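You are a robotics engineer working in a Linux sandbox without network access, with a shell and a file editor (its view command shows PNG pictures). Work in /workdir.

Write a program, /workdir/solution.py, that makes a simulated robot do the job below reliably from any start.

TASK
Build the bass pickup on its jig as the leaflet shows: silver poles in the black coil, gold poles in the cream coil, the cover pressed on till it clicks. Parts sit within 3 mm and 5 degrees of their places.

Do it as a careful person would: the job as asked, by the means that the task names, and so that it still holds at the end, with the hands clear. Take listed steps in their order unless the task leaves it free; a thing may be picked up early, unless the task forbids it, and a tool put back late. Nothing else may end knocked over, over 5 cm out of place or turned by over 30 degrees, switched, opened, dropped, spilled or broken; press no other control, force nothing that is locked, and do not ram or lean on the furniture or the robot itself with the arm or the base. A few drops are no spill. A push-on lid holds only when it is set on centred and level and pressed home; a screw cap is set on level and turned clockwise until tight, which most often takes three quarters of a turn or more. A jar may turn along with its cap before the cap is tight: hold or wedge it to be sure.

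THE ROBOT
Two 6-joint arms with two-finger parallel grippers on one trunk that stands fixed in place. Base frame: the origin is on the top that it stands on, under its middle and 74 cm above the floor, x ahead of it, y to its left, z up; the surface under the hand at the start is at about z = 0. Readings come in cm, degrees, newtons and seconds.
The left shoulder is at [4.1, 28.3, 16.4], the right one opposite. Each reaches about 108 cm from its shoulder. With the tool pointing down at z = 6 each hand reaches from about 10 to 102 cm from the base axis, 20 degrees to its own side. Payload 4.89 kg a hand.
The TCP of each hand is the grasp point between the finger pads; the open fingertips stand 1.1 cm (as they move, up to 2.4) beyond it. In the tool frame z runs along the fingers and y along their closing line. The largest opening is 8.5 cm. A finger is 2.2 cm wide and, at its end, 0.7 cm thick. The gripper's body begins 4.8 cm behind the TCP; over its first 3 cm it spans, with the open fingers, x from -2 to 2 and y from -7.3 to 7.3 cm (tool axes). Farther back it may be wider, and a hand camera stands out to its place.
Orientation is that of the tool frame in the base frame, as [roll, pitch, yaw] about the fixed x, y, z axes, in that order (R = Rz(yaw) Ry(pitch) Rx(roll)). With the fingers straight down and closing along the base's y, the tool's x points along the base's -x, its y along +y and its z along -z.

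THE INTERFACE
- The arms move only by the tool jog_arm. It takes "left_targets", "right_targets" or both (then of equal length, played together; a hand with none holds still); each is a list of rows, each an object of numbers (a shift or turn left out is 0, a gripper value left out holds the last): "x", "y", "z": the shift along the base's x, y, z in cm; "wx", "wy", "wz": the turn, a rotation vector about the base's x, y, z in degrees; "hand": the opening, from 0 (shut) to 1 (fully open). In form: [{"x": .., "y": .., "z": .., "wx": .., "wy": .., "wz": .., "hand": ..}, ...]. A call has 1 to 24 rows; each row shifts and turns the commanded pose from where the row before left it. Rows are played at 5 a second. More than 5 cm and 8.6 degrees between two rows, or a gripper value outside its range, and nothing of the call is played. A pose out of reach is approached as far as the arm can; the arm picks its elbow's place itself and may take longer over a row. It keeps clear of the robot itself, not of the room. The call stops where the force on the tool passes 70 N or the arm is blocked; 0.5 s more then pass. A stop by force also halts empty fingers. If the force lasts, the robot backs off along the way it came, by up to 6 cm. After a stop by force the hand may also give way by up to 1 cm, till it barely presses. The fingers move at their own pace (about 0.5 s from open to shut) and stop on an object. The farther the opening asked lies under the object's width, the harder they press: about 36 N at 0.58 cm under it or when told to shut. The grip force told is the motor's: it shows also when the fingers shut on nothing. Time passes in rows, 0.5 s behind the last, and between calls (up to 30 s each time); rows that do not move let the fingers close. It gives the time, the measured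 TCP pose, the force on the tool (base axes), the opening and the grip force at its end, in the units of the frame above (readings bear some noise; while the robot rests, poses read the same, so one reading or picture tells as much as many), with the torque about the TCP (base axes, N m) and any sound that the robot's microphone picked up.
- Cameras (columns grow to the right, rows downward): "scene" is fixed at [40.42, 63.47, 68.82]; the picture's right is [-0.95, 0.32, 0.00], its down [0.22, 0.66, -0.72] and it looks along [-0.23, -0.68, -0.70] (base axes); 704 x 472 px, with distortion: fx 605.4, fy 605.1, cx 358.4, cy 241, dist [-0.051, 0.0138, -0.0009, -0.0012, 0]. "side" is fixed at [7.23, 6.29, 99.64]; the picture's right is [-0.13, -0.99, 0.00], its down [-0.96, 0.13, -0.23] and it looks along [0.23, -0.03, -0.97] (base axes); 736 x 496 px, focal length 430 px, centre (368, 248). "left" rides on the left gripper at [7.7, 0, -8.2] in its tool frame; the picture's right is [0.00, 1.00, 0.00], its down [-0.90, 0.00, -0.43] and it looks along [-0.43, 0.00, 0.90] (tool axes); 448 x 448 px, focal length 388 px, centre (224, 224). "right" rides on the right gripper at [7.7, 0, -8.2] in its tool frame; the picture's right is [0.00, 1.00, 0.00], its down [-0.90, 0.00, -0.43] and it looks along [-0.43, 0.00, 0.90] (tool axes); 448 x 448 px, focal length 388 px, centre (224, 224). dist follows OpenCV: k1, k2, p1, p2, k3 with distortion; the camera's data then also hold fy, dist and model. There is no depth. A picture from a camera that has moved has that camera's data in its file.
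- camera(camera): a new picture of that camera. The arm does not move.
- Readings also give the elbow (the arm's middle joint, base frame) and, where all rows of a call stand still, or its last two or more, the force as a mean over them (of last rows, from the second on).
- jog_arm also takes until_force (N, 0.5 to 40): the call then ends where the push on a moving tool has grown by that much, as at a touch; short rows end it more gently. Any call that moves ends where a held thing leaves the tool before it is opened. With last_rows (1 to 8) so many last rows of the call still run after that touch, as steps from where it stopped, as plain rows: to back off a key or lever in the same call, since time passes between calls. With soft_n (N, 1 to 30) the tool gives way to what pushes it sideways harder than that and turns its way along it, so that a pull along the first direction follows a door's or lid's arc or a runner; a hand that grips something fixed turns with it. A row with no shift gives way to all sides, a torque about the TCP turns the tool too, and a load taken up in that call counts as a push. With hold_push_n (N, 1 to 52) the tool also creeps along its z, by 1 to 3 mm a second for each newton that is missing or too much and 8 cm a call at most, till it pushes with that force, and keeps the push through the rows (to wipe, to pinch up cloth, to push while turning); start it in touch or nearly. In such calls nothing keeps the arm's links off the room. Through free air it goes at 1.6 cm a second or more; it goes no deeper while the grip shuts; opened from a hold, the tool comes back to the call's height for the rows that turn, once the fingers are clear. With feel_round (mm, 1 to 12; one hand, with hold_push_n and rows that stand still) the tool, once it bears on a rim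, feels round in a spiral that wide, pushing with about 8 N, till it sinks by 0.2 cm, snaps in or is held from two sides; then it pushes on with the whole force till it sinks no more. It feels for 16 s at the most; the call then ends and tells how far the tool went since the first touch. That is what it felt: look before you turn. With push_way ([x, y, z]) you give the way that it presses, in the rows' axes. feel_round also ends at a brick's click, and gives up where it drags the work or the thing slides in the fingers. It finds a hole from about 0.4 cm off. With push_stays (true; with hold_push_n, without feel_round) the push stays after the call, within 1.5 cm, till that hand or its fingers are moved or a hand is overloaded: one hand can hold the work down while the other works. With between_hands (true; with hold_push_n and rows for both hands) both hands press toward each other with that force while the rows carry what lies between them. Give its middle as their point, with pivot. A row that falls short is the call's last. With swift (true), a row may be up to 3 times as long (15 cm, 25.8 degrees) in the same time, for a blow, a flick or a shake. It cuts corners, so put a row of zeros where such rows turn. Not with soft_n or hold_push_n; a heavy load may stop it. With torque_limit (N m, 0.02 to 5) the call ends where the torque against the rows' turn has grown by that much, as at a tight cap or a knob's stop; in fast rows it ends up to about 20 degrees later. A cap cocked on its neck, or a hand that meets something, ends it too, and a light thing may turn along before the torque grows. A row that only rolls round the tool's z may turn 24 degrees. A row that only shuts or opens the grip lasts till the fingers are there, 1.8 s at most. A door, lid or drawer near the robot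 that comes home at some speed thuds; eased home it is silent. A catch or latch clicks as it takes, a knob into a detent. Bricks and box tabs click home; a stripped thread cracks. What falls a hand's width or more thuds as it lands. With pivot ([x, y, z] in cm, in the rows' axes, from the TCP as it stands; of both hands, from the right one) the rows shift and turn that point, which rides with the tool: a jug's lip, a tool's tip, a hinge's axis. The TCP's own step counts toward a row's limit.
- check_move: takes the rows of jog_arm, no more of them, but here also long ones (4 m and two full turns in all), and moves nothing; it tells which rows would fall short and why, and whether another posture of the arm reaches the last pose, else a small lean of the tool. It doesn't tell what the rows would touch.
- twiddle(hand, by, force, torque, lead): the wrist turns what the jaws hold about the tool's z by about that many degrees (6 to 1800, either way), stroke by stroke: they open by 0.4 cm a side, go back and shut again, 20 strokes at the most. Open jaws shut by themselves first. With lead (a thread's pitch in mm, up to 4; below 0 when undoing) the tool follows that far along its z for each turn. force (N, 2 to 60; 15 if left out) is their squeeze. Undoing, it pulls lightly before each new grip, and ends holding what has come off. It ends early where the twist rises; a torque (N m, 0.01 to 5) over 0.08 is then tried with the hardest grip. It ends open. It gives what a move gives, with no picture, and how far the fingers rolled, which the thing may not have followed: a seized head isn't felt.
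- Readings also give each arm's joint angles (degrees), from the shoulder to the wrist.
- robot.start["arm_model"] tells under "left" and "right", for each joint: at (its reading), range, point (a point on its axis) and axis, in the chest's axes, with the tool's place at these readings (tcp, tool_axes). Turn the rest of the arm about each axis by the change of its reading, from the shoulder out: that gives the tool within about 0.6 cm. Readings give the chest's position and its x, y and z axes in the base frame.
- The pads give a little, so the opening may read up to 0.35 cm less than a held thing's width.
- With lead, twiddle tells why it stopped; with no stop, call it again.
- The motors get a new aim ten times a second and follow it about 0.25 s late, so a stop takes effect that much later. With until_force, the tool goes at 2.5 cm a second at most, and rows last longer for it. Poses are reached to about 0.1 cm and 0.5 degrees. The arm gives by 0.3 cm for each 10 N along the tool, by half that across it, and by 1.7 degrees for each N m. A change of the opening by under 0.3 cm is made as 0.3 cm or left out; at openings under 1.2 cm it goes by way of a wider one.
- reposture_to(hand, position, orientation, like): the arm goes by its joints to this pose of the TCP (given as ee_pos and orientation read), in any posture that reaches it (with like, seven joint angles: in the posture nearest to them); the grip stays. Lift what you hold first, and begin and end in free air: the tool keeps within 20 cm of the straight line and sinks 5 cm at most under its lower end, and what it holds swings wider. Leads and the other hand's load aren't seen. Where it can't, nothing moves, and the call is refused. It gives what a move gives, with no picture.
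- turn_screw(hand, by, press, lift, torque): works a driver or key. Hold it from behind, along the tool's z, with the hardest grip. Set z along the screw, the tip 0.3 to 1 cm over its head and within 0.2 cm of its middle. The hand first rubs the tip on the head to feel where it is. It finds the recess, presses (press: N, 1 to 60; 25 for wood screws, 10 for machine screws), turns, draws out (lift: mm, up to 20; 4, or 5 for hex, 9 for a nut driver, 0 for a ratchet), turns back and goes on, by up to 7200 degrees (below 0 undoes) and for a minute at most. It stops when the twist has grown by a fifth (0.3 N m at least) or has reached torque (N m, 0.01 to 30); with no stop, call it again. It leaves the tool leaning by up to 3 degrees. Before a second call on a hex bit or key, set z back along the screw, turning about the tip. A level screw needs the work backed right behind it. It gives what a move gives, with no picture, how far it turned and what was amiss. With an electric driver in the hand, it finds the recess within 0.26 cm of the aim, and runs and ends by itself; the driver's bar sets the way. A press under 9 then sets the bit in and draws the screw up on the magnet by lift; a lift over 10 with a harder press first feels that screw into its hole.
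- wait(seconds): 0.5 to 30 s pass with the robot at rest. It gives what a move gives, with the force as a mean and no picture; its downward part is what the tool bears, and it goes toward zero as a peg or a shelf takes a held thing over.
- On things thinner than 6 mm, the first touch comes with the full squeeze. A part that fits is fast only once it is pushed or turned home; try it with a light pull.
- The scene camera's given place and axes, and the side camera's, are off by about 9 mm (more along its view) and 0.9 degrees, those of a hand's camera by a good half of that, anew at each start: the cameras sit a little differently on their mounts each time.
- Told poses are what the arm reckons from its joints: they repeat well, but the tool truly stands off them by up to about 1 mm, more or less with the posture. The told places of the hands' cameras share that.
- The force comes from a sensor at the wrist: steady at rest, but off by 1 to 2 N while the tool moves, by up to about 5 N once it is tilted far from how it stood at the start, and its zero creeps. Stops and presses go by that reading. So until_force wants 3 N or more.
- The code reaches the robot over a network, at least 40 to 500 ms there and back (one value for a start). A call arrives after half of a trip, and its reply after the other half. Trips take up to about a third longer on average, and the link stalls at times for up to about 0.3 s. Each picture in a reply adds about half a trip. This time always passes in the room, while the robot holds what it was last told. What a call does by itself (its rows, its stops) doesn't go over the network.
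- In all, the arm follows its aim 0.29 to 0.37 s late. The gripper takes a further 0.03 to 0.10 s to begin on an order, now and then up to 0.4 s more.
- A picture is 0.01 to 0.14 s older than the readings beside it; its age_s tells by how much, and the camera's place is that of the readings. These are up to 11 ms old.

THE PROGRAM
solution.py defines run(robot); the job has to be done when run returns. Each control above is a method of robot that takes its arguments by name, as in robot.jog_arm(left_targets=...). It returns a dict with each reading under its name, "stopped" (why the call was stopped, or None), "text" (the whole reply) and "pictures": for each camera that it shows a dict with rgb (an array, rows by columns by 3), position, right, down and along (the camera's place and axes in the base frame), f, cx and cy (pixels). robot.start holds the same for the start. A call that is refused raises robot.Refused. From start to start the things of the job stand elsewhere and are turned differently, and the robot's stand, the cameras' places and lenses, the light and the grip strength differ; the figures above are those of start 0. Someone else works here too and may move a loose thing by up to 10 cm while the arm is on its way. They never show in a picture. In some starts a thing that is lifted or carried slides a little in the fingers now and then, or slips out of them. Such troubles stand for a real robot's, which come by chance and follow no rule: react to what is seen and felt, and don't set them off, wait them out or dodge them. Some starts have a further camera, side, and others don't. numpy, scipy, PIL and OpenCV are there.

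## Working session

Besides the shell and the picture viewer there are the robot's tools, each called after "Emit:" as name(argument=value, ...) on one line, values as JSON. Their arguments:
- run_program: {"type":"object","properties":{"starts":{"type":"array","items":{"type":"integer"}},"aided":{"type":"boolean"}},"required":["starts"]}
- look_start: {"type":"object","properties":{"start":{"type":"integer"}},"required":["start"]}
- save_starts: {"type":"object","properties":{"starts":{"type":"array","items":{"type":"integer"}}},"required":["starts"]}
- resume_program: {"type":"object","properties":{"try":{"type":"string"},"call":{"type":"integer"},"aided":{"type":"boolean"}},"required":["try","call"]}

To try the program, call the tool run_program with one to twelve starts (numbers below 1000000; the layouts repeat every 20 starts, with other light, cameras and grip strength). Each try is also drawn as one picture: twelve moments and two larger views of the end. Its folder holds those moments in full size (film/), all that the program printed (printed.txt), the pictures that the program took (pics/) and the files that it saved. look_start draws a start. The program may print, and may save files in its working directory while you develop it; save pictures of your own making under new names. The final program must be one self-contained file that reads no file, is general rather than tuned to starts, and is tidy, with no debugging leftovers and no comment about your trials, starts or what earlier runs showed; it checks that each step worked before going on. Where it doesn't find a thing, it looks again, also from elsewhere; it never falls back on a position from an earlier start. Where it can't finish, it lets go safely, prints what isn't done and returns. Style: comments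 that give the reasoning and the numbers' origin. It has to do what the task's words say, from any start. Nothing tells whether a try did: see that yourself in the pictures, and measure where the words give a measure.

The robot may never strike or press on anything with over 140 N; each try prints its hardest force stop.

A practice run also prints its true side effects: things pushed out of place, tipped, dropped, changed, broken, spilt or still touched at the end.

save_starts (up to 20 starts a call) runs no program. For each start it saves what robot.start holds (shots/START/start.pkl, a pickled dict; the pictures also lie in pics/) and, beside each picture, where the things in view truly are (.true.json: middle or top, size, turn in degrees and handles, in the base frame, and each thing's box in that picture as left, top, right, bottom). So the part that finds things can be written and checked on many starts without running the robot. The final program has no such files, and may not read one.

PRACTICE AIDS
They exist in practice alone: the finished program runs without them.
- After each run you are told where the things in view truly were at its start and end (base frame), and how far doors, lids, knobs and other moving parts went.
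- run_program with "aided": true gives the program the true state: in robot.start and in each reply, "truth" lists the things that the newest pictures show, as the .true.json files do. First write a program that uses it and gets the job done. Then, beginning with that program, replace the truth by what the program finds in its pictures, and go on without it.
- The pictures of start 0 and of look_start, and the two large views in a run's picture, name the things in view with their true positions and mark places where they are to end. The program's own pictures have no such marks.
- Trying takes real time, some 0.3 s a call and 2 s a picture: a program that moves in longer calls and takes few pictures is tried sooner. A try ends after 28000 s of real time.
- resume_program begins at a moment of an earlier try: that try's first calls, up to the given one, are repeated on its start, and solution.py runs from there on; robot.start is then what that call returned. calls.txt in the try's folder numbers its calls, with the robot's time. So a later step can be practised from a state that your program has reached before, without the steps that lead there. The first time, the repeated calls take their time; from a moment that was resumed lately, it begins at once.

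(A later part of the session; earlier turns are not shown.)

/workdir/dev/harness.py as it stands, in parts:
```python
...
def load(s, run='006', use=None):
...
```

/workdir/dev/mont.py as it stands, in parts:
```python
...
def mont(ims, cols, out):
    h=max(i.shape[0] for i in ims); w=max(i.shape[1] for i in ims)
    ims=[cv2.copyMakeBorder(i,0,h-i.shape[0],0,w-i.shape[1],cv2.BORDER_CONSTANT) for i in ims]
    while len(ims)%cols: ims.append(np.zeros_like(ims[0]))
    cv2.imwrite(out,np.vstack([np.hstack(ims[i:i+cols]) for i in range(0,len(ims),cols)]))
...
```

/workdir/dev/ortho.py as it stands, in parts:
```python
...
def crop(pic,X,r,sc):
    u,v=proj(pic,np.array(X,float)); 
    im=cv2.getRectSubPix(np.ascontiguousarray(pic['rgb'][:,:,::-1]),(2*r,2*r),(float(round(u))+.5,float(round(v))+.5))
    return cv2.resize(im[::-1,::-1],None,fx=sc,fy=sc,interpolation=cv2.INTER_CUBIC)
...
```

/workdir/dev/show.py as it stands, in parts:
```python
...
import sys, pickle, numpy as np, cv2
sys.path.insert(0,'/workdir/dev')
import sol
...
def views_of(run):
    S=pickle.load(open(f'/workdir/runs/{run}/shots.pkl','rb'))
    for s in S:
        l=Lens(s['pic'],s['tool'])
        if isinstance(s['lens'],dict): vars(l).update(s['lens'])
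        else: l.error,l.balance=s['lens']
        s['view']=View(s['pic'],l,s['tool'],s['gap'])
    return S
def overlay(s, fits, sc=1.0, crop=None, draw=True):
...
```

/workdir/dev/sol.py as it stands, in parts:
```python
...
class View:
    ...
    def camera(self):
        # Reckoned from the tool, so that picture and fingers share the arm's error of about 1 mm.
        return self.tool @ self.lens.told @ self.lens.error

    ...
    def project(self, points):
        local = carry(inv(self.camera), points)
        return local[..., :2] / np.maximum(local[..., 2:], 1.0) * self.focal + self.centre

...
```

```bash
cd /workdir && for s in 12 13 18 3; do echo "=== $s"; awk '/DROP|slipped/{f=1} f' runs/014_start$s/notes.txt | grep -v -E "^#[0-9]+ (jig|base|error|held|gap|set |press|lying\? [1-9])" | grep -v -E "lying\? 0 0\.[2-5]" | cut -c1-200 | head -75; done
```

```text
=== 12
#29 SETBACK the magnet slipped out
#32 stock [('black coil', [22.6, 31.7, 0.0], 0), ('magnet', [25.6, 26.9, 0.0], 0), ('gold pole', [38.3, 18.4, 0.0], 0)]
#32 plan left magnet [25.6 26.9  0. ] tilt 0 cost -0.15 lean 0 1.2 True
#33 close magnet magnet 1.0 [-0.08 -0.01 -0.00 | -0.0 0.0 0.1] [0.57 0.55 0.57]
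#34 close magnet magnet 0.76 [0.02 0.06 -0.00 | -0.0 0.0 -0.0] [0.47 0.47 0.47]
#37 seated? magnet magnet 0.98 [0.06 0.03 0.06] [-0.02 -0.02 -0.03 | -2.5 0.1 -0.7]
#37 ===== black coil
#37 plan left black coil [22.6 31.7  0. ] tilt 0 cost -0.29 lean 10 1.2 True
#38 close black coil black coil 0.93 [-0.06 -0.06 -0.00 | -0.0 0.0 0.0] [0.24 0.23 0.22]
#38 SETBACK the fingers touched something beside the black coil
#41 stock [('black coil', [28.0, 34.9, 0.0], 0), ('silver pole', [17.8, 23.7, 0.0], 0)]
#41 plan left black coil [28.  34.9  0. ] tilt 0 cost -0.61 lean 0 1.2 True
#42 close black coil black coil 0.94 [-0.09 0.03 -0.00 | 0.0 0.0 0.1] [0.3  0.28 0.28]
#43 close black coil black coil 0.94 [-0.01 -0.04 -0.00 | -0.0 0.0 -0.0] [0.26 0.24 0.22]
#46 seated? black coil black coil 0.95 [0.05 0.04 0.05] [-0.03 -0.00 -0.02 | -1.3 0.1 -0.3]
#46 ===== cream coil
#46 plan right cream coil [34.   0.7  0. ] tilt 0 cost -0.58 lean 0 1.2 True
#47 close cream coil cream coil 0.88 [-0.08 -0.02 0.00 | 0.0 -0.0 0.0] [1.55 1.49 1.3 ]
#48 close cream coil cream coil 0.88 [0.00 -0.02 0.00 | 0.0 -0.0 -0.1] [1.37 1.3  1.1 ]
#51 seated? cream coil cream coil 0.85 [0.09 0.03 0.06] [0.02 -0.09 0.00 | -2.2 -0.2 -0.1]
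#51 ===== silver pole
#51 plan right silver pole [17.2 -1.6  0. ] tilt 0 cost -0.61 lean 0 1.2 True
#52 close silver pole gold pole 0.93 [-0.01 -0.06 -0.00 | -0.0 0.0 -0.0] [1.49 1.16 0.29]
#52 plan left silver pole [17.   1.3  0. ] tilt 0 cost -0.61 lean 0 1.2 True
#53 close silver pole silver pole 0.97 [0.01 0.04 0.00 | 0.0 0.0 0.0] [1.39 1.39 1.36]
#54 close silver pole silver pole 1.0 [-0.03 0.02 0.00 | 0.0 0.0 -0.0] [0.91 0.89 0.84]
#56 seated? silver pole silver pole 1.0 [0.   0.   0.05] [0.00 0.00 0.05 | -0.0 0.0 0.0]
#56 ===== silver pole
#56 plan right silver pole [13.1 -2.7  0. ] tilt 0 cost -0.60 lean 0 1.2 True
#57 close silver pole silver pole 0.9 [-0.02 -0.07 0.00 | -0.0 0.0 0.0] [0.75 0.74 0.74]
#58 close silver pole silver pole 0.86 [0.01 0.04 0.00 | 0.0 -0.0 -0.0] [0.61 0.57 0.54]
#58 DROP silver pole [14.4 -1.5 10. ]
#58 SETBACK the silver pole was dropped on purpose
#61 lying? 0 0.61 [10.5 -2.   0.5] 3 0.34
#61 lying? 0.9 0.56 [26.1  0.8  1.4] 3 0.1
#61 lying? 0.9 0.58 [23.1  0.8  1.4] 3 0.12
#61 lying? 0.9 0.66 [22.   6.1  1.4] 3 0.14
#61 lying? 0.9 0.71 [27.7  2.1  1.4] 3 0.18
#61 lying? 0.9 0.56 [22.3  1.7  1.4] 3 0.69
#61 lying? 0.9 0.0 [27.6 11.1  1.4] 3 0.47
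#61 lying? 0.9 0.0 [28.3 11.1  1.4] 3 1.69
#61 lying? 0.9 0.0 [27.5  9.2  1.4] 3 0.55
#61 lying? 0.9 1.0 [28.3 11.8  1.4] 3 1.21
#61 stock [('gold pole', [17.2, -1.6, 0.0], 0), ('silver pole', [6.9, 7.6, 0.0], 0), ('fallen pole', [27.2, 11.7, 1.4], 90)]
#61 plan left fallen pole [27.2 11.7  1.4] tilt 90 cost -0.20 lean 0 1.2 False
#62 close fallen pole gold pole 0.29 [-0.32 0.00 -0.39 | 0.0 1.2 0.0] [0.34 0.23 0.1 ]
#62 SETBACK the fallen pole isn't where it was
#65 lying? 0.9 0.67 [31.7 25.   1.4] 3 0.6
#65 lying? 0.9 0.49 [31.1 25.   1.4] 3 0.79
#65 lying? 0.9 0.49 [22.5  1.8  1.4] 3 0.52
#65 lying? 0.9 0.64 [26.3  1.1  1.4] 3 0.18
#65 lying? 0.9 0.5 [28.1 13.4  1.4] 3 0.19
#65 lying? 0.9 0.7 [27.2  4.   1.4] 3 0.39
#65 lying? 0.9 0.47 [27.5 15.4  1.4] 3 0.64
#65 lying? 0.9 0.45 [26.4 15.1  1.4] 3 0.2
#65 lying? 0.9 0.79 [22.4 11.8  1.4] 3 0.3
#65 lying? 0.9 0.82 [27.2 11.9  1.4] 3 0.26
#65 stock [('silver pole', [17.8, 23.8, 0.0], 0), ('gold pole', [38.3, 18.4, 0.0], 0)]
#65 plan left silver pole [6.9 7.6 0. ] tilt 0 cost -0.50 lean 12 1.2 True
#66 close silver pole silver pole 0.97 [-0.06 0.13 -0.00 | 0.0 0.0 -0.0] [1.11 1.12 1.08]
#67 close silver pole silver pole 0.97 [0.00 -0.02 -0.00 | -0.0 0.0 -0.0] [0.88 0.87 0.82]
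#67 DROP silver pole [9.1 8.2 9.9]
#67 SETBACK the silver pole was dropped on purpose
#70 lying? 0 0.74 [10.6 -1.5  0.5] 3 0.35
#70 stock [('gold pole', [17.1, -1.5, 0.0], 0), ('fallen pole', [9.6, -1.1, 0.5], 90)]
#70 no plan fallen pole [ 9.6 -1.1  0.5] [0, 0]
#70 plan left silver pole [17.8 23.8  0. ] tilt 0 cost -0.60 lean 12 1.2 True
#71 close silver pole silver pole 0.96 [0.00 -0.02 0.00 | -0.0 0.0 -0.0] [1.44 1.43 1.39]
#72 close silver pole silver pole 0.79 [-0.03 0.02 0.00 | 0.0 0.0 -0.0] [0.51 0.48 0.43]
#74 seated? silver pole silver pole 1.0 [0.01 0.   0.03] [0.00 -0.01 0.03 | 0.0 -0.0 -0.0]
#74 ===== silver pole
#74 plan right gold pole [ 33.9 -10.4   0. ] tilt 0 cost -0.66 lean 0 1.2 True
#75 close gold pole gold pole 1.0 [-0.02 -0.01 0.00 | 0.0 -0.0 0.0] [0.91 0.63 0.1 ]
#75 plan right gold pole [ 37.  -13.8   0. ] tilt 0 cost -0.68 lean 0 1.2 True
#76 close gold pole gold pole 1.0 [-0.03 -0.02 0.00 | 0.0 -0.0 -0.0] [0.88 0.61 0.1 ]
=== 13
#29 SETBACK the magnet slipped out
#31 seated? magnet magnet 0.9 [0.07 0.01 0.07] [0.01 -0.07 -0.02 | -3.6 -0.2 0.0]
#31 ===== black coil
#31 plan left black coil [38.5 29.   0. ] tilt 0 cost -0.72 lean 0 1.2 True
#32 close black coil black coil 0.97 [0.03 -0.03 0.00 | 0.0 -0.0 -0.4] [0.3  0.29 0.31]
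#33 close black coil black coil 0.94 [0.01 -0.01 0.00 | 0.0 -0.0 0.2] [0.19 0.18 0.19]
#36 seated? black coil black coil 0.95 [0.07 0.01 0.07] [0.01 -0.06 -0.03 | -1.4 -0.0 -0.2]
#36 ===== cream coil
#36 plan left cream coil [40.9  5.2  0. ] tilt 0 cost -0.59 lean 0 1.2 True
#37 close cream coil cream coil 0.98 [-0.04 0.00 0.00 | -0.0 0.0 0.0] [1.57 1.51 1.36]
#38 close cream coil cream coil 0.94 [-0.03 0.01 0.00 | 0.0 0.0 -0.1] [1.32 1.25 1.13]
#41 seated? cream coil cream coil 1.0 [0.08 0.06 0.04] [0.06 -0.07 -0.01 | -1.2 -0.1 0.2]
#41 ===== silver pole
#41 plan right silver pole [ 41.9 -15.1   0. ] tilt 0 cost -0.69 lean 0 1.2 True
#42 close silver pole silver pole 1.0 [-0.03 0.01 0.00 | 0.0 -0.0 0.0] [1.06 1.03 1.  ]
#43 close silver pole silver pole 0.97 [0.03 0.01 0.00 | -0.0 0.0 0.0] [1.08 1.03 0.97]
#45 seated? silver pole silver pole 1.0 [0.   0.   0.01] [-0.00 -0.00 -0.01 | 0.0 -0.0 -0.0]
#45 ===== silver pole
#45 plan right silver pole [33.5 -8.1  0. ] tilt 0 cost -0.52 lean 0 1.2 True
#46 close silver pole silver pole 1.0 [0.00 0.02 0.00 | -0.0 -0.0 0.0] [1.07 1.04 1.01]
#47 close silver pole silver pole 0.97 [0.03 0.03 0.00 | -0.0 0.0 0.0] [0.95 0.9  0.84]
#47 DROP silver pole [31.  -3.1 10. ]
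#47 SETBACK the silver pole was dropped on purpose
#50 lying? 0 1.0 [29.7 -6.   0.5] 3 1.21
#50 stock [('silver pole', [39.9, -2.5, 0.0], 0), ('gold pole', [20.3, -9.8, 0.0], 0), ('gold pole', [19.9, 1.3, 0.0], 0), ('fallen pole', [28.7, -5.6, 0.5], 90)]
#50 no plan fallen pole [28.7 -5.6  0.5] [0, 0]
#50 plan right silver pole [ 48.1 -16.1   0. ] tilt 0 cost -0.69 lean 0 1.2 True
#51 close silver pole silver pole 0.86 [0.00 0.04 0.00 | -0.0 -0.0 -0.0] [1.04 1.01 0.99]
#52 close silver pole silver pole 0.97 [0.02 0.01 0.00 | -0.0 0.0 -0.0] [1.07 1.01 0.95]
#52 DROP silver pole [35.6 -4.5 10. ]
#52 SETBACK the silver pole was dropped on purpose
#55 lying? 0 0.82 [35.3 -6.   0.5] 3 1.06
#55 stock [('cover', [36.3, -16.3, 0.0], 0), ('silver pole', [39.9, -2.5, 0.0], 0), ('gold pole', [43.3, -5.8, 0.0], 0), ('fallen pole', [34.2, -6.0, 0.5], 90)]
#55 plan right fallen pole [34.2 -6.   0.5] tilt 90 cost -0.54 lean 0 1.2 False
#56 close fallen pole silver pole 0.78 [0.02 0.00 0.03 | 0.0 -0.7 -0.0] [0.24 0.32 0.23]
#57 close fallen pole silver pole 0.8 [0.01 -0.00 -0.06 | -0.0 -0.7 0.0] [0.24 0.28 0.2 ]
#57 taken 0.92 [-0.6 -1.4  1.4] [0.02 -0.01 -0.03 | -0.1 -0.3 0.3]
#57 put down fallen pole 0 0.44721286894146317 [39.   3.   3.9]
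#60 lying? 0 1.0 [29.7 -6.   0.5] 3 1.11
#60 stock [('silver pole', [39.9, -2.5, 0.0], 0), ('gold pole', [43.3, -5.8, 0.0], 0), ('silver pole', [39.0, 2.9, 0.0], 0), ('fallen pole', [28.7, -5.6, 0.5], 90)]
#60 no plan fallen pole [28.7 -5.6  0.5] [0, 0]
#60 plan right silver pole [39.9 -2.5  0. ] tilt 0 cost -0.61 lean 0 1.2 True
#61 close silver pole silver pole 0.9 [-0.07 0.03 -0.00 | 0.0 0.0 0.0] [0.97 0.93 0.89]
#62 close silver pole silver pole 0.96 [0.01 0.00 0.00 | 0.0 -0.0 0.0] [0.99 0.93 0.88]
#64 seated? silver pole silver pole 1.0 [0.   0.   0.05] [-0.00 0.00 0.05 | -0.0 -0.0 -0.0]
#64 ===== silver pole
#64 plan left silver pole [39.   2.9  0. ] tilt 0 cost -0.61 lean 0 1.2 True
#65 close silver pole silver pole 0.97 [-0.01 0.00 0.00 | -0.0 0.0 -0.0] [1.06 1.03 1.01]
#66 close silver pole silver pole 0.87 [0.07 -0.01 0.00 | -0.0 0.0 0.0] [1.08 1.04 1.01]
#68 seated? silver pole silver pole 1.0 [0.   0.   0.04] [0.00 -0.00 0.04 | 0.0 0.0 0.0]
#68 ===== silver pole
#68 plan left gold pole [22.7 15.6  0. ] tilt 0 cost -0.68 lean 0 1.2 True
#69 close gold pole gold pole 1.0 [0.02 -0.02 0.00 | 0.0 0.0 -0.0] [0.97 0.66 0.09]
#69 plan right gold pole [20.3 -9.8  0. ] tilt 0 cost -0.66 lean 0 1.2 True
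#70 close gold pole gold pole 1.0 [0.05 -0.01 -0.00 | 0.0 0.0 -0.0] [1.07 0.77 0.15]
#70 plan left gold pole [19.9  1.3  0. ] tilt 0 cost -0.60 lean 0 1.2 True
#71 close gold pole gold pole 1.0 [0.04 -0.04 0.00 | 0.0 0.0 0.0] [1.56 1.21 0.29]
#71 plan right gold pole [43.3 -5.8  0. ] tilt 0 cost -0.63 lean 0 1.2 True
#72 close gold pole gold pole 1.0 [-0.06 0.04 0.00 | -0.0 0.0 0.0] [1.1  0.77 0.14]
#72 no plan fallen pole [28.7 -5.6  0.5] [0, 0]
#72 no plan fallen pole [28.7 -5.6  0.5] [0, 0]
#82 lying? 0 0.97 [29.7 -6.   0.5] 4 1.16
#82 stock [('cover', [36.3, -16.2, 0.0], 0), ('gold pole', [43.3, -5.7, 0.0], 0), ('gold pole', [22.7, 15.6, 0.0], 0), ('gold pole', [19.8, 1.2, 0.0], 0), ('gold pole', [20.3, -9.8, 0.0], 0), ('fallen
#92 lying? 0 0.92 [29.7 -6.   0.5] 4 1.07
#92 stock [('cover', [36.3, -16.2, 0.0], 0), ('gold pole', [43.3, -5.8, 0.0], 0), ('gold pole', [22.7, 15.6, 0.0], 0), ('gold pole', [20.3, -9.8, 0.0], 0), ('gold pole', [19.9, 1.2, 0.0], 0), ('fallen
=== 18
#48 DROP silver pole [ 29.6 -20.7  10. ]
#48 SETBACK the silver pole was dropped on purpose
#51 lying? 0 0.83 [ 29.  -22.4   0.5] 3 0.4
#51 stock [('cover', [29.0, -9.9, 0.0], 0), ('silver pole', [35.9, -22.7, 0.0], 0), ('fallen pole', [28.5, -23.4, 0.5], 90)]
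#51 plan right fallen pole [ 28.5 -23.4   0.5] tilt 90 cost -0.71 lean 0 1.2 False
#52 close fallen pole silver pole 0.81 [-0.06 -0.00 0.04 | 0.0 2.2 -0.0] [1.17 1.18 1.25]
#53 close fallen pole silver pole 0.83 [-0.01 -0.00 0.06 | 0.0 1.3 0.0] [1.03 0.99 1.04]
#53 taken 0.92 [-2.9 -0.9  0.3] [0.05 -0.03 0.05 | 0.3 0.2 0.5]
#53 put down fallen pole 0 0.6631784189850504 [33.   3.1  4. ]
#56 stock [('gold pole', [26.8, 8.0, 0.0], 0), ('silver pole', [33.0, 3.1, 0.0], 0)]
#56 plan right silver pole [ 7.9 -1.1  0. ] tilt 0 cost 0.09 lean 34 1.2 False
#57 close silver pole silver pole 1.0 [-0.08 -0.05 0.00 | 0.0 0.0 0.0] [1.8  1.91 2.11]
#58 close silver pole silver pole 0.75 [0.05 0.02 0.00 | -0.0 0.0 -0.0] [1.64 1.7  1.88]
#58 put down silver pole 0 34.0 [31.3 12.   3.5]
#61 stock [('gold pole', [26.8, 8.0, 0.0], 0), ('silver pole', [29.9, 11.9, 0.0], 0), ('silver pole', [32.9, 3.0, 0.0], 0)]
#61 plan right silver pole [ 35.9 -22.7   0. ] tilt 0 cost -0.73 lean 0 1.2 True
#62 close silver pole silver pole 0.93 [-0.01 0.04 -0.00 | -0.0 -0.0 0.0] [0.91 0.89 0.9 ]
#63 close silver pole silver pole 0.93 [0.03 0.04 0.00 | -0.0 0.0 0.0] [0.89 0.85 0.81]
#63 DROP silver pole [23.9 -5.8  9.8]
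#63 SETBACK the silver pole was dropped on purpose
#66 lying? 0 0.86 [ 23.3 -11.    0.5] 3 1.14
#66 stock [('cover', [28.9, -10.0, 0.0], 0), ('silver pole', [33.0, 3.0, 0.0], 0), ('fallen pole', [23.0, -9.9, 0.5], 90)]
#66 no plan fallen pole [23.  -9.9  0.5] [0, 0]
#66 plan left silver pole [29.9 11.9  0. ] tilt 0 cost -0.67 lean 0 1.2 True
#67 close silver pole silver pole 0.97 [0.06 0.04 0.00 | 0.0 0.0 -0.0] [0.97 0.94 0.9 ]
#68 close silver pole silver pole 1.0 [-0.03 -0.03 0.00 | 0.0 0.0 0.0] [1.12 1.07 1.01]
#70 seated? silver pole silver pole 1.0 [0.   0.   0.05] [0.00 0.00 0.05 | -0.0 0.0 -0.0]
#70 ===== silver pole
#70 plan left silver pole [33.  3.  0.] tilt 0 cost -0.61 lean 0 1.2 True
#71 close silver pole silver pole 0.97 [-0.07 0.14 -0.00 | 0.0 0.0 0.0] [1.19 1.17 1.16]
#72 close silver pole silver pole 1.0 [0.04 -0.04 0.00 | 0.0 0.0 0.0] [1.   0.95 0.89]
#74 seated? silver pole silver pole 1.0 [0.   0.   0.02] [0.00 -0.00 0.02 | 0.0 0.0 0.0]
#74 ===== silver pole
#74 plan left gold pole [11.  17.4  0. ] tilt 0 cost -0.70 lean 0 1.2 True
#75 close gold pole gold pole 1.0 [0.03 0.04 0.00 | 0.0 0.0 0.0] [1.09 0.78 0.14]
#75 plan right gold pole [  9.7 -10.5   0. ] tilt 0 cost -0.66 lean 0 1.2 True
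#76 close gold pole gold pole 0.93 [-0.06 -0.06 0.00 | -0.0 0.0 0.0] [1.2  0.91 0.19]
#76 plan right gold pole [ -4.6 -12.1   0. ] tilt 0 cost -0.67 lean 0 1.2 True
#77 close gold pole gold pole 1.0 [0.00 -0.10 0.00 | -0.0 0.0 0.0] [1.31 1.   0.22]
#77 plan left gold pole [26.8  8.   0. ] tilt 0 cost -0.64 lean 0 1.2 True
#78 close gold pole gold pole 1.0 [-0.00 0.04 -0.00 | 0.0 0.0 0.0] [1.15 0.8  0.14]
#78 no plan fallen pole [23.  -9.9  0.5] [0, 0]
#78 no plan fallen pole [23.  -9.9  0.5] [0, 0]
#88 lying? 0 0.88 [ 23.4 -10.9   0.5] 7 0.96
#88 stock [('cover', [28.9, -9.9, 0.0], 0), ('gold pole', [26.9, 8.0, 0.0], 0), ('gold pole', [11.0, 17.5, 0.0], 0), ('gold pole', [9.7, -10.5, 0.0], 0), ('fallen pole', [23.1, -9.9, 0.5], 90)]
#98 lying? 0 0.99 [ 23.4 -11.    0.5] 4 1.13
#98 stock [('cover', [29.0, -9.9, 0.0], 0), ('gold pole', [26.9, 8.0, 0.0], 0), ('gold pole', [11.0, 17.4, 0.0], 0), ('gold pole', [9.6, -10.5, 0.0], 0), ('fallen pole', [23.1, -10.0, 0.5], 90)]
=== 3
#39 SETBACK the cream coil slipped out
#41 seated? cream coil False 0.45 [0.37 0.11 0.3 ] [-0.10 0.31 -0.09 | 8.3 0.5 -0.7]
#44 askew cream coil 0.99 [38.8 -2.7  1.1] 90
#44 stock [('gold pole', [23.7, -9.8, 0.0], 0), ('silver pole', [20.0, -9.7, 0.0], 0), ('cream coil', [38.8, -2.7, 1.1], 90)]
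#44 plan right cream coil [38.8 -2.7  1.1] tilt 90 cost -0.58 lean 0 1.2 False
#45 close cream coil cream coil 0.98 [0.01 -0.08 0.03 | -0.3 0.0 0.0] [1.27 1.18 0.99]
#46 close cream coil cream coil 0.96 [0.01 -0.05 0.02 | -0.3 -0.0 -0.1] [1.3  1.21 0.98]
#46 put down cream coil 45 90.0 [39.6 20.   3.2]
#49 stock [('cream coil', [39.0, 21.2, 0.0], 0)]
#49 plan left cream coil [39.  21.2  0. ] tilt 0 cost -0.70 lean 0 1.2 True
#50 close cream coil cream coil 0.89 [-0.04 0.00 0.00 | -0.0 -0.0 0.0] [1.44 1.33 1.09]
#51 close cream coil cream coil 0.96 [0.04 -0.02 0.00 | -0.0 0.0 0.2] [1.1  1.02 0.81]
#54 seated? cream coil cream coil 0.85 [0.06 0.01 0.12] [-0.01 -0.06 -0.06 | -2.4 0.3 0.0]
#54 ===== silver pole
#54 plan right silver pole [ 37.1 -23.7   0. ] tilt 0 cost -0.74 lean 0 1.2 True
#55 close silver pole silver pole 0.93 [0.04 0.06 0.00 | 0.0 0.0 0.0] [0.86 0.84 0.81]
#56 close silver pole silver pole 0.97 [0.07 0.02 0.00 | -0.0 0.0 -0.0] [0.75 0.71 0.65]
#58 seated? silver pole silver pole 1.0 [0.01 0.   0.04] [0.00 -0.01 -0.04 | 0.0 -0.0 -0.0]
#58 ===== silver pole
#58 plan left silver pole [14.4  6.1  0. ] tilt 0 cost -0.63 lean 0 1.2 True
#59 close silver pole silver pole 0.93 [-0.03 -0.01 0.00 | 0.0 0.0 0.0] [1.46 1.47 1.53]
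#60 close silver pole silver pole 0.9 [0.02 -0.03 0.00 | -0.0 -0.0 -0.0] [0.95 0.95 0.98]
#60 DROP silver pole [16.4  4.9  9.9]
#60 SETBACK the silver pole was dropped on purpose
#63 stock [('gold pole', [15.5, -5.9, 0.0], 0)]
#63 plan right silver pole [ 44.4 -29.2   0. ] tilt 0 cost -0.77 lean 0 1.2 True
#64 close silver pole silver pole 1.0 [-0.06 0.03 0.00 | 0.0 0.0 0.0] [1.09 1.09 1.1 ]
#65 close silver pole silver pole 0.97 [0.06 -0.02 0.00 | -0.0 -0.0 -0.0] [0.75 0.72 0.68]
#67 seated? silver pole silver pole 1.0 [0.   0.   0.02] [-0.00 -0.00 -0.02 | 0.0 -0.0 0.0]
#67 ===== silver pole
#67 plan right silver pole [ -5.2 -23.2   0. ] tilt 0 cost -0.59 lean 12 1.2 True
#68 close silver pole silver pole 0.57 [-0.50 -0.04 0.00 | -0.0 0.0 -0.0] [0.54 0.49 0.43]
#68 SETBACK the silver pole isn't where it was
#71 stock []
#71 plan right silver pole [20.  -9.7  0. ] tilt 0 cost -0.66 lean 0 1.2 True
#72 close silver pole silver pole 1.0 [0.15 0.02 0.00 | -0.0 0.0 -0.0] [1.12 1.12 1.13]
#73 close silver pole silver pole 0.9 [0.06 0.04 0.00 | 0.0 0.0 -0.0] [0.66 0.63 0.59]
#75 seated? silver pole silver pole 1.0 [0.01 0.   0.03] [-0.00 -0.01 0.03 | 0.0 -0.0 0.0]
#75 ===== silver pole
#75 plan right gold pole [43.9 -9.7  0. ] tilt 0 cost -0.65 lean 0 1.2 True
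#76 close gold pole gold pole 1.0 [-0.03 0.08 0.00 | -0.0 0.0 -0.0] [0.97 0.66 0.12]
#76 plan right gold pole [ 7.2 -9.8  0. ] tilt 0 cost -0.66 lean 0 1.2 True
#77 close gold pole gold pole 1.0 [0.01 0.02 0.00 | -0.0 0.0 0.0] [1.66 1.32 0.36]
#77 plan right gold pole [23.7 -9.8  0. ] tilt 0 cost -0.66 lean 0 1.2 True
#78 close gold pole gold pole 1.0 [0.11 0.03 0.00 | -0.0 0.0 -0.0] [0.96 0.68 0.13]
#78 plan right gold pole [15.5 -5.9  0. ] tilt 0 cost -0.63 lean 0 1.2 True
#79 close gold pole gold pole 1.0 [0.03 0.08 0.00 | -0.0 0.0 0.0] [1.72 1.34 0.35]
#89 stock [('cover', [13.4, -19.8, 0.0], 0), ('gold pole', [43.9, -9.7, 0.0], 0), ('gold pole', [23.8, -9.8, 0.0], 0), ('gold pole', [7.2, -9.8, 0.0], 0), ('gold pole', [15.6, -5.8, 0.0], 0), ('silver
#89 plan right silver pole [-4.8 -6.2  0. ] tilt 0 cost -0.21 lean 34 1.2 False
#89 SETBACK the right arm stopped: it fell short
#90 plan right silver pole [-4.8 -6.2  0. ] tilt 0 cost -0.21 lean 34 1.2 False
#91 close silver pole silver pole 0.52 [-0.14 -0.73 -0.00 | 0.0 -0.0 -0.0] [0.51 0.49 0.48]
#91 SETBACK the silver pole isn't where it was
#92 plan right silver pole [ -5.1 -21.5   0. ] tilt 0 cost -0.58 lean 12 1.2 True
#93 close silver pole silver pole 0.0 [0.00 0.00 0.00 | -0.0 -0.0 -0.0] [1.12 1.02 0.83]
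#93 SETBACK the silver pole isn't where it was
#96 stock []
#96 plan right silver pole [-4.8 -6.2  0. ] tilt 0 cost -0.04 lean 24 1.2 True
#97 close silver pole None 0.69 [0.00 0.14 0.00 | -0.0 0.0 -0.0] [0.81 0.71 0.54]
#97 SETBACK the silver pole isn't where it was
#98 plan right silver pole [-4.8 -6.2  0. ] tilt 0 cost 0.44 lean 34 1.2 False
#99 close silver pole silver pole 0.29 [-0.30 0.05 0.00 | 0.0 -0.0 -0.0] [1.31 1.2  1.01]
#99 SETBACK the silver pole isn't where it was
#99 plan right silver pole [-4.8 -6.2  0. ] tilt 0 cost 0.96 lean 24 1.2 True
#100 close silver pole None 0.56 [-0.05 0.11 -0.00 | -0.0 -0.0 0.0] [0.74 0.65 0.5 ]
#100 SETBACK the silver pole isn't where it was
#111 stock [('cover', [13.4, -19.8, 0.0], 0), ('gold pole', [43.9, -9.7, 0.0], 0), ('gold pole', [23.8, -9.8, 0.0], 0), ('gold pole', [15.6, -5.8, 0.0], 0), ('gold pole', [7.2, -9.8, 0.0], 0), ('silve
#111 plan right silver pole [ -5.2 -15.5   0. ] tilt 0 cost -0.69 lean 0 1.2 True
#112 close silver pole silver pole 0.55 [-0.38 -0.04 0.00 | -0.0 -0.0 -0.0] [0.54 0.49 0.44]
#112 SETBACK the silver pole isn't where it was
#115 stock []
#125 stock [('cover', [13.4, -19.8, 0.0], 0), ('gold pole', [43.9, -9.7, 0.0], 0), ('gold pole', [23.8, -9.8, 0.0], 0), ('gold pole', [15.6, -5.8, 0.0], 0), ('gold pole', [7.2, -9.8, 0.0], 0), ('silve
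#125 plan right silver pole [ -4.1 -23.4   0. ] tilt 0 cost -0.59 lean 12 1.2 True
#126 close silver pole None 0.0 [0.00 -0.00 0.00 | -0.0 0.0 0.0] [1.   0.89 0.67]
#126 SETBACK the silver pole isn't where it was
```

```bash
cd /workdir && cat dev/mont.py | head -30; cat > dev/crop.py <<'EOF'
# crop.py out cols half_cm run:x,y,z:idx,idx,... : crops about a world point
import sys; sys.path.insert(0,'/workdir/dev')
from show import *
out,cols,half=sys.argv[1],int(sys.argv[2]),float(sys.argv[3])
ims=[]; cache={}
for a in sys.argv[4:]:
    run,p,idx=a.split(':'); p=np.array([float(x) for x in p.split(',')])
    S=cache.setdefault(run,None) or views_of(run); cache[run]=S
    for i in idx.split(','):
        s=S[int(i)]; v=s['view']; d=np.linalg.norm(v.camera[:3,3]-p)
        im=overlay(s,[],0.55,[*v.project(p),half*v.focal/d],False)
        cv2.putText(im,run[4:]+' '+i+' d%.0f'%d,(4,14),0,0.45,(255,255,255),1); ims.append(im)
mont(ims,cols,out)
EOF
python3 dev/crop.py /tmp/a.png 6 4 014_start3:13.5,4.9,.5:61,62,63 014_start12:10.5,-1.7,.5:59,60,61 014_start12:0.9,6.7,.5:68,69,70 014_start11:43.1,-17.8,.5:65,66,67 014_start11:29.3,-15.9,2.4:74,75,76 014_start0:15.5,2.5,.5:59,61,62
```

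```text
import sys, pickle, cv2, numpy as np
def mont(ims, cols, out):
    h=max(i.shape[0] for i in ims); w=max(i.shape[1] for i in ims)
    ims=[cv2.copyMakeBorder(i,0,h-i.shape[0],0,w-i.shape[1],cv2.BORDER_CONSTANT) for i in ims]
    while len(ims)%cols: ims.append(np.zeros_like(ims[0]))
    cv2.imwrite(out,np.vstack([np.hstack(ims[i:i+cols]) for i in range(0,len(ims),cols)]))
if __name__=='__main__':
    out,cols,sc,rot=sys.argv[1],int(sys.argv[2]),float(sys.argv[3]),int(sys.argv[4])
    ims=[]
    for f in sys.argv[5:]:
        im=pickle.load(open(f,'rb'))['pic']['rgb'][:,:,::-1] if f.endswith('pkl') else cv2.imread(f)
        if rot: im=im[::-1,::-1]
        im=cv2.resize(np.ascontiguousarray(im),None,fx=sc,fy=sc,interpolation=cv2.INTER_CUBIC)
        cv2.putText(im,f.split('/')[-1][:-4],(4,14),0,0.5,(255,0,255),1)
        ims.append(im)
    mont(ims,cols,out)
```

View /tmp/a.png

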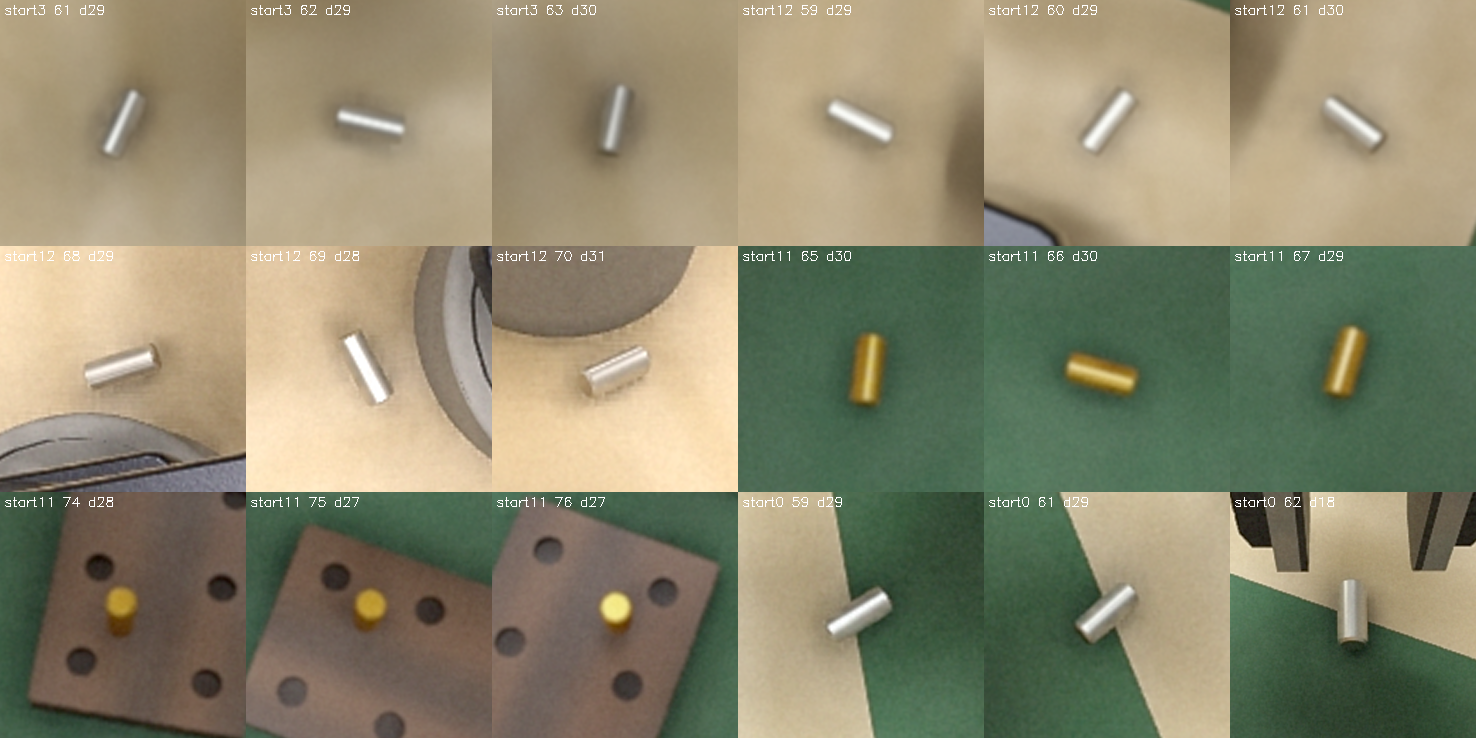

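```bash
cd /workdir && ls runs | wc -l; grep -l "slipped out" runs/*/printed.txt | while read f; do d=$(dirname $f); echo "$d: $(grep -h 'slipped out' $f | tr '\n' ' ')"; grep -h -B1 SLIP $d/moves.txt 2>/dev/null | cut -c1-150; done; grep -c "" runs/*/printed.txt | wc -l
```

```text
58
runs/012_start3: Setback: the cream coil slipped out. Setback: the cream coil slipped out. 
#39 t258.8 r 6 {} at [ 38.26 -12.78   9.37] yaw 84 tw 60/-60 off [-0.06 -0.07  0.04] [ 0.2  0.2 -0.1] gap 2.27 F [ 0.3  0.1 -0.4] None []
#39 SLIP [31.03 -2.02  9.33] 0.0 stopped in row 7 (right hand): the held thing left the tool; the commanded pose is now the measured one None
--
#46 t298.4 r 1 {} at [38.66 -5.9   3.75] yaw 98 tw 66/-66 off [-0.    0.01  0.03] [-0.   0.1  0.1] gap 1.28 F [1.  0.2 0.7] None []
#46 SLIP [38.61 -5.95  9.78] 0.0 stopped in row 6 (right hand): the held thing left the tool; the commanded pose is now the measured one None
runs/013_start0: Setback: the black coil slipped out. 
#34 t209.0 l 1 {} at [ 8.66 14.82  2.58] yaw -131 tw -76/-76 off [-0.03 -0.01 -0.  ] [-0.1 -0.1  0.1] gap 2.28 F [-0.7  0.4  0.4] None []
#34 SLIP [ 8.69 14.85  8.57] 0.0 stopped in row 6 (left hand): the held thing left the tool; the commanded pose is now the measured one None
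runs/013_start11: Setback: the gold pole slipped out. 
#68 t529.4 l 1 {} at [9.96 8.34 3.87] yaw -60 tw -0/-0 off [-0.03 -0.   -0.04] [-0.2  0.1  0. ] gap 0.93 F [ 0.2 -1.2  1.1] None []
#68 SLIP [9.98 8.37 9.92] 0.0 stopped in row 6 (left hand): the held thing left the tool; the commanded pose is now the measured one None
runs/013_start13: Setback: the silver pole slipped out. 
#52 t308.3 r 6 {} at [ 48.02 -16.12   9.9 ] yaw 15 tw -1/1 off [-0.11 -0.06 -0.01] [-0.1  0.3 -0.3] gap 0.92 F [ 1.6 -0.7 -1.8] None []
#52 SLIP [35.1  -2.97  9.91] 0.0 stopped in row 10 (right hand): the held thing left the tool; the commanded pose is now the measured one None
runs/013_start18: Setback: the silver pole slipped out. 
#44 t312.5 r 6 {} at [27.74 -0.17  9.93] yaw 45 tw -1/1 off [-0.02 -0.08  0.02] [-0.3  0.   0.1] gap 0.92 F [-0.2  0.1 -0.5] None []
#44 SLIP [ 2.209e+01 -1.000e-02  9.950e+00] 0.0 stopped in row 5 (right hand): the held thing left the tool; the commanded pose is now the measured on
runs/014_start0: Setback: the plate slipped out. Setback: the cream coil slipped out. 
#21 t127.1 l 1 {} at [33.34 18.85  3.63] yaw 66 tw 90/89 off [-0.06  0.02  0.04] [ 0.  -0.2  0. ] gap 4.47 F [-0.6  0.7 -0.2] None []
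#21 SLIP [33.34 18.87  9.61] 0.48 stopped in row 6 (left hand): the held thing left the tool; the commanded pose is now the measured one None
--
#44 t297.6 r 6 {} at [ 36.95 -15.42   9.34] yaw -36 tw -57/57 off [-0.01  0.02  0.01] [ 0.1  0.2 -0.1] gap 2.28 F [ 0.2 -0.7 -0.2] None []
#44 SLIP [32.21 -7.52  9.39] 0.0 stopped in row 9 (right hand): the held thing left the tool; the commanded pose is now the measured one None
runs/014_start12: Setback: the magnet slipped out. 
#29 t194.0 l 6 {} at [31.56 27.03  9.69] yaw 86 tw 90/90 off [-0.04  0.03  0.05] [0.  0.2 0. ] gap 1.2 F [ 0.4 -0.1 -1.2] None []
#29 SLIP [30.64 24.42  9.56] 0.0 stopped in row 4 (left hand): the held thing left the tool; the commanded pose is now the measured one None
runs/014_start13: Setback: the magnet slipped out. 
#29 t162.8 l 7 {} at [29.79  2.96  8.55] yaw -90 tw -49/-49 off [-0.05 -0.05 -0.02] [-0.1  0.2 -0.1] gap 1.21 F [ 0.4  0.7 -0.4] None []
#29 SLIP [29.82  2.97  6.12] 0.0 stopped in row 13 (left hand): the held thing left the tool; the commanded pose is now the measured one None
runs/014_start3: Setback: the cream coil slipped out. 
#39 t282.8 r 6 {} at [ 38.3  -12.75   9.35] yaw 84 tw 59/-59 off [-0.04  0.    0.02] [-0.2 -0.1 -0. ] gap 2.27 F [ 0.3  0.7 -0.2] None []
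#39 SLIP [31.03 -2.09  9.43] 0.0 stopped in row 8 (right hand): the held thing left the tool; the commanded pose is now the measured one None
58
```

```bash
cd /workdir && cat dev/t10.py; python3 - <<'EOF'
import pickle
S=pickle.load(open('runs/014_start3/shots.pkl','rb'))
for t in S[61]['truth']: print({k:v for k,v in t.items()})
EOF
python3 dev/crop.py /tmp/a.png 6 6 014_start3:-5.2,-23.2,1:18,19,68 014_start3:-4.8,-6.2,1:19,88,91 014_start11:-5.5,25.3,.5:108,114 014_start11:44.5,26.6,1:0,2,81 014_start11:-5.3,3.1,1:119
```

```text
# lying poles: every group of far views, with the known things taken from the truth
from t4 import *
SH={'pole piece':(POLE,1.1),'bar magnet':(MAGNET,.3),'coil':(COIL,.65),'base plate':(PLATE,.8),'bass cover':(COVER,1.1)}
def one(run):
    S,views,truth,jig=survey_of(run); b=B(jig)
    b.tall+=filter(None,[find_leaflet(views,(-6,60,-40,40))])
    b.take_stock(views,b.area)
    fixed=b.tall+b.built+[t for t in b.loose if t.shape in(RACK,PLATE_REST,MAGNET_REST)]+[Thing('b',ARM_BASE,pose(4.1,28.3*s)) for s in SIGNS]
    S=views_of(run); groups=[]; n0=int(open(f'/workdir/runs/{run}/notes.txt').readline().split()[0][1:])+1
    last=-9
    for i,s in enumerate(S):
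        if i>=n0 and s['view'].camera[2,3]>24.5:
            if i!=last+1: groups.append([])
            groups[-1].append(i); last=i
    out=[]
    for g in groups[:int(os.environ.get('N',6))]:
        vs=[S[i]['view'] for i in g if S[i]['view'].camera[2,3]>24.5]
        T={}
        for i in g:
            for t in S[i]['truth'] or []: T[t['name'],round(t['centre'][0]),round(t['centre'][1])]=t
        known=list(fixed); lying=[]
        for t in T.values():
            for k,(sh,h) in SH.items():
                if k in t['name']:
                    if sh is POLE and t.get('tilt',0)>45 and t['tilt']<135: lying.append(np.array(t['centre']))
                    else: known.append(Thing(k,sh,pose(*t['centre'][:2],t['centre'][2]-h,t['yaw'])))
        v=vs[0]; c=v.camera[:3,3]+v.camera[:3,2]*(-v.camera[2,3]/v.camera[2,2])
        area=around(pose(*c),14) if len(vs)<=3 else b.area
        log=[]; sol.note=lambda *a:log.append(a); t0=time.time()
        f=find_lying_poles(vs,area,known)
        tr=[(a[2],a[5]) for a in log if any(np.linalg.norm(a[3]-l)<.45 for l in lying)]
        gh=sorted([(float(a[2]),float(a[1]),a[3].tolist(),a[4],a[5]) for a in log if not any(np.linalg.norm(a[3]-l)<.45 for l in lying)],reverse=True)
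        inside=[l.tolist() for l in lying if area[0]<l[0]<area[1] and area[2]<l[1]<area[3]]
        if inside or gh and gh[0][0]>.6: out.append('%s #%d %dv %.0fs n%d lying %s true %s ghosts %s'%(run,g[0],len(vs),time.time()-t0,len(log),inside,[(float(a),float(b)) for a,b in tr],[x for x in gh[:3] if x[0]>.6]))
    return '\n'.join(out)
if __name__=='__main__':
    runs=sorted(p.split('/')[-2] for pat in sys.argv[1:] for p in glob.glob('/workdir/runs/'+pat+'/shots.pkl'))
    with mp.Pool(2) as P:
        for r in P.imap(one,runs):
            if r: print(r)
{'name': 'base plate', 'centre': [29.8, -2.0, 3.2], 'size': [12.6, 5.5, 1.5], 'yaw': -90.0, 'tilt': 0, 'foot_top_z': [2.4, 3.9]}
{'name': 'bar magnet', 'centre': [29.8, -2.0, 2.9], 'size': [6.4, 1.2, 0.6], 'yaw': -90.0, 'tilt': 0, 'foot_top_z': [2.6, 3.2]}
{'name': 'black coil', 'centre': [28.6, -2.1, 3.9], 'size': [9.2, 2.3, 1.3], 'yaw': -91.0, 'tilt': 0, 'foot_top_z': [3.2, 4.5]}
{'name': 'silver pole piece', 'centre': [13.5, 4.9, 0.5], 'size': [1.0, 1.0, 2.2], 'yaw': -34.0, 'tilt': 90, 'foot_top_z': [-0.1, 1.1]}
{'name': 'silver pole piece', 'centre': [44.3, -29.2, 1.1], 'size': [1.0, 1.0, 2.2], 'yaw': 67.0, 'tilt': 0, 'foot_top_z': [0.0, 2.2]}
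{'name': 'silver pole piece', 'centre': [20.1, -9.7, 1.1], 'size': [1.0, 1.0, 2.2], 'yaw': -137.0, 'tilt': 0, 'foot_top_z': [0.0, 2.2]}
{'name': 'silver pole piece', 'centre': [28.6, -4.9, 3.7], 'size': [1.0, 1.0, 2.2], 'yaw': -147.0, 'tilt': 0, 'foot_top_z': [2.6, 4.8]}
{'name': 'cream coil', 'centre': [31.0, -2.1, 3.9], 'size': [9.2, 2.3, 1.3], 'yaw': -91.0, 'tilt': 0, 'foot_top_z': [3.2, 4.5]}
{'name': 'gold pole piece', 'centre': [43.9, -9.7, 1.1], 'size': [1.0, 1.0, 2.2], 'yaw': -34.0, 'tilt': 0, 'foot_top_z': [0.0, 2.2]}
{'name': 'gold pole piece', 'centre': [15.5, -5.9, 1.1], 'size': [1.0, 1.0, 2.2], 'yaw': 89.0, 'tilt': 0, 'foot_top_z': [0.0, 2.2]}
{'name': 'gold pole piece', 'centre': [23.8, -9.8, 1.1], 'size': [1.0, 1.0, 2.2], 'yaw': 45.0, 'tilt': 0, 'foot_top_z': [0.0, 2.2]}
{'name': 'gold pole piece', 'centre': [7.2, -9.8, 1.1], 'size': [1.0, 1.0, 2.2], 'yaw': 131.0, 'tilt': 0, 'foot_top_z': [0.0, 2.2]}
{'name': 'bass cover', 'centre': [13.4, -19.8, 1.1], 'size': [9.9, 5.4, 2.2], 'yaw': 103.0, 'tilt': 0, 'foot_top_z': [0.0, 2.2]}
{'name': 'plate rest', 'centre': [26.8, 14.5, 0.7], 'size': [6.6, 3.6, 1.4], 'yaw': -90.0, 'tilt': 0, 'foot_top_z': [0.0, 1.4]}
{'name': 'magnet rest', 'centre': [35.9, 11.8, 0.5], 'size': [5.0, 2.6, 1.0], 'yaw': -89.0, 'tilt': 0, 'foot_top_z': [0.0, 1.0]}
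{'name': 'pole rack', 'centre': [28.3, -19.5, 0.7], 'size': [13.4, 7.2, 1.3], 'yaw': -90.0, 'tilt': 0, 'foot_top_z': [0.0, 1.3]}
```

View /tmp/a.png

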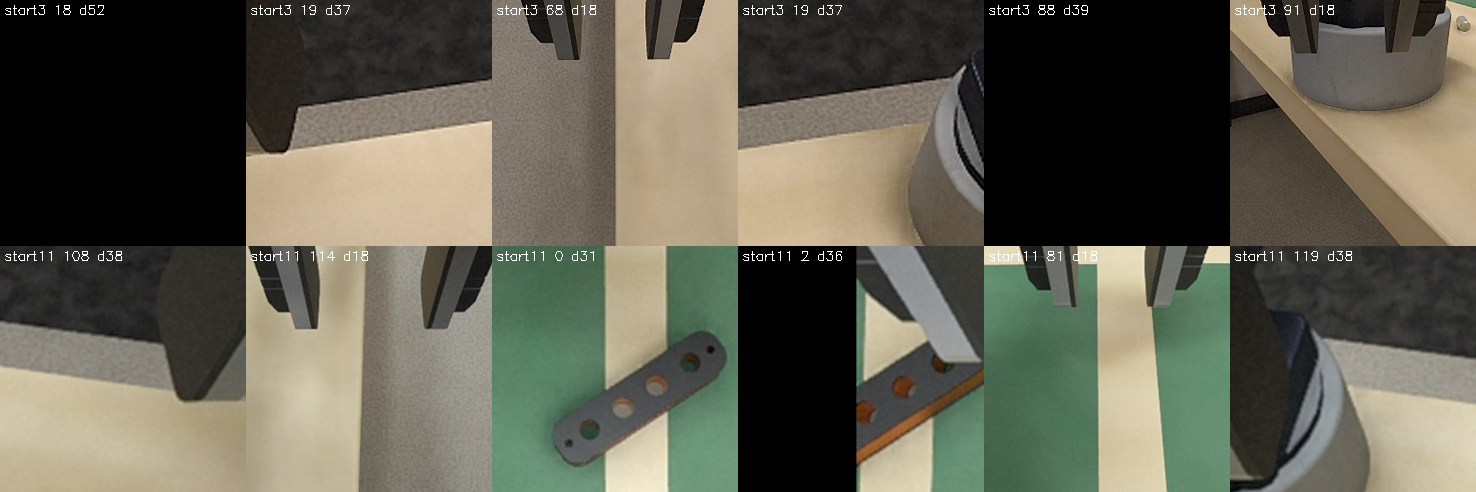

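```bash
cd /workdir && cat > dev/crop2.py <<'EOF'
import sys; sys.path.insert(0,'/workdir/dev')
from show import *
out,cols,half=sys.argv[1],int(sys.argv[2]),float(sys.argv[3])
ims=[]; cache={}
for a in sys.argv[4:]:
    run,p,idx=a.split(':'); p=np.array([float(x) for x in p.split(',')])
    S=cache.setdefault(run,None) or views_of(run); cache[run]=S
    for i in idx.split(','):
        s=dict(S[int(i)]); v=s['view']; d=np.linalg.norm(v.camera[:3,3]-p)
        im=v.image+8; im=im/im.mean(2,keepdims=True); im=np.clip(128+(im-1)*300,0,255).astype(np.uint8)
        s['pic']=dict(rgb=im)
        im=overlay(s,[],0.55,[*v.project(p),half*v.focal/d],False)
        cv2.putText(im,run[4:]+' '+i+' d%.0f'%d,(4,14),0,0.45,(255,255,255),1); ims.append(im)
mont(ims,cols,out)
EOF
python3 dev/crop2.py /tmp/a.png 6 4 014_start3:13.5,4.9,.5:61,62,63 014_start12:10.5,-1.7,.5:59,60,61 014_start12:0.9,6.7,.5:68,69,70 014_start11:43.1,-17.8,.5:65,66,95 014_start18:29,-22.4,.5:49,50,52 014_start0:15.5,2.5,.5:59,61,62
```

```text
(no output)
```

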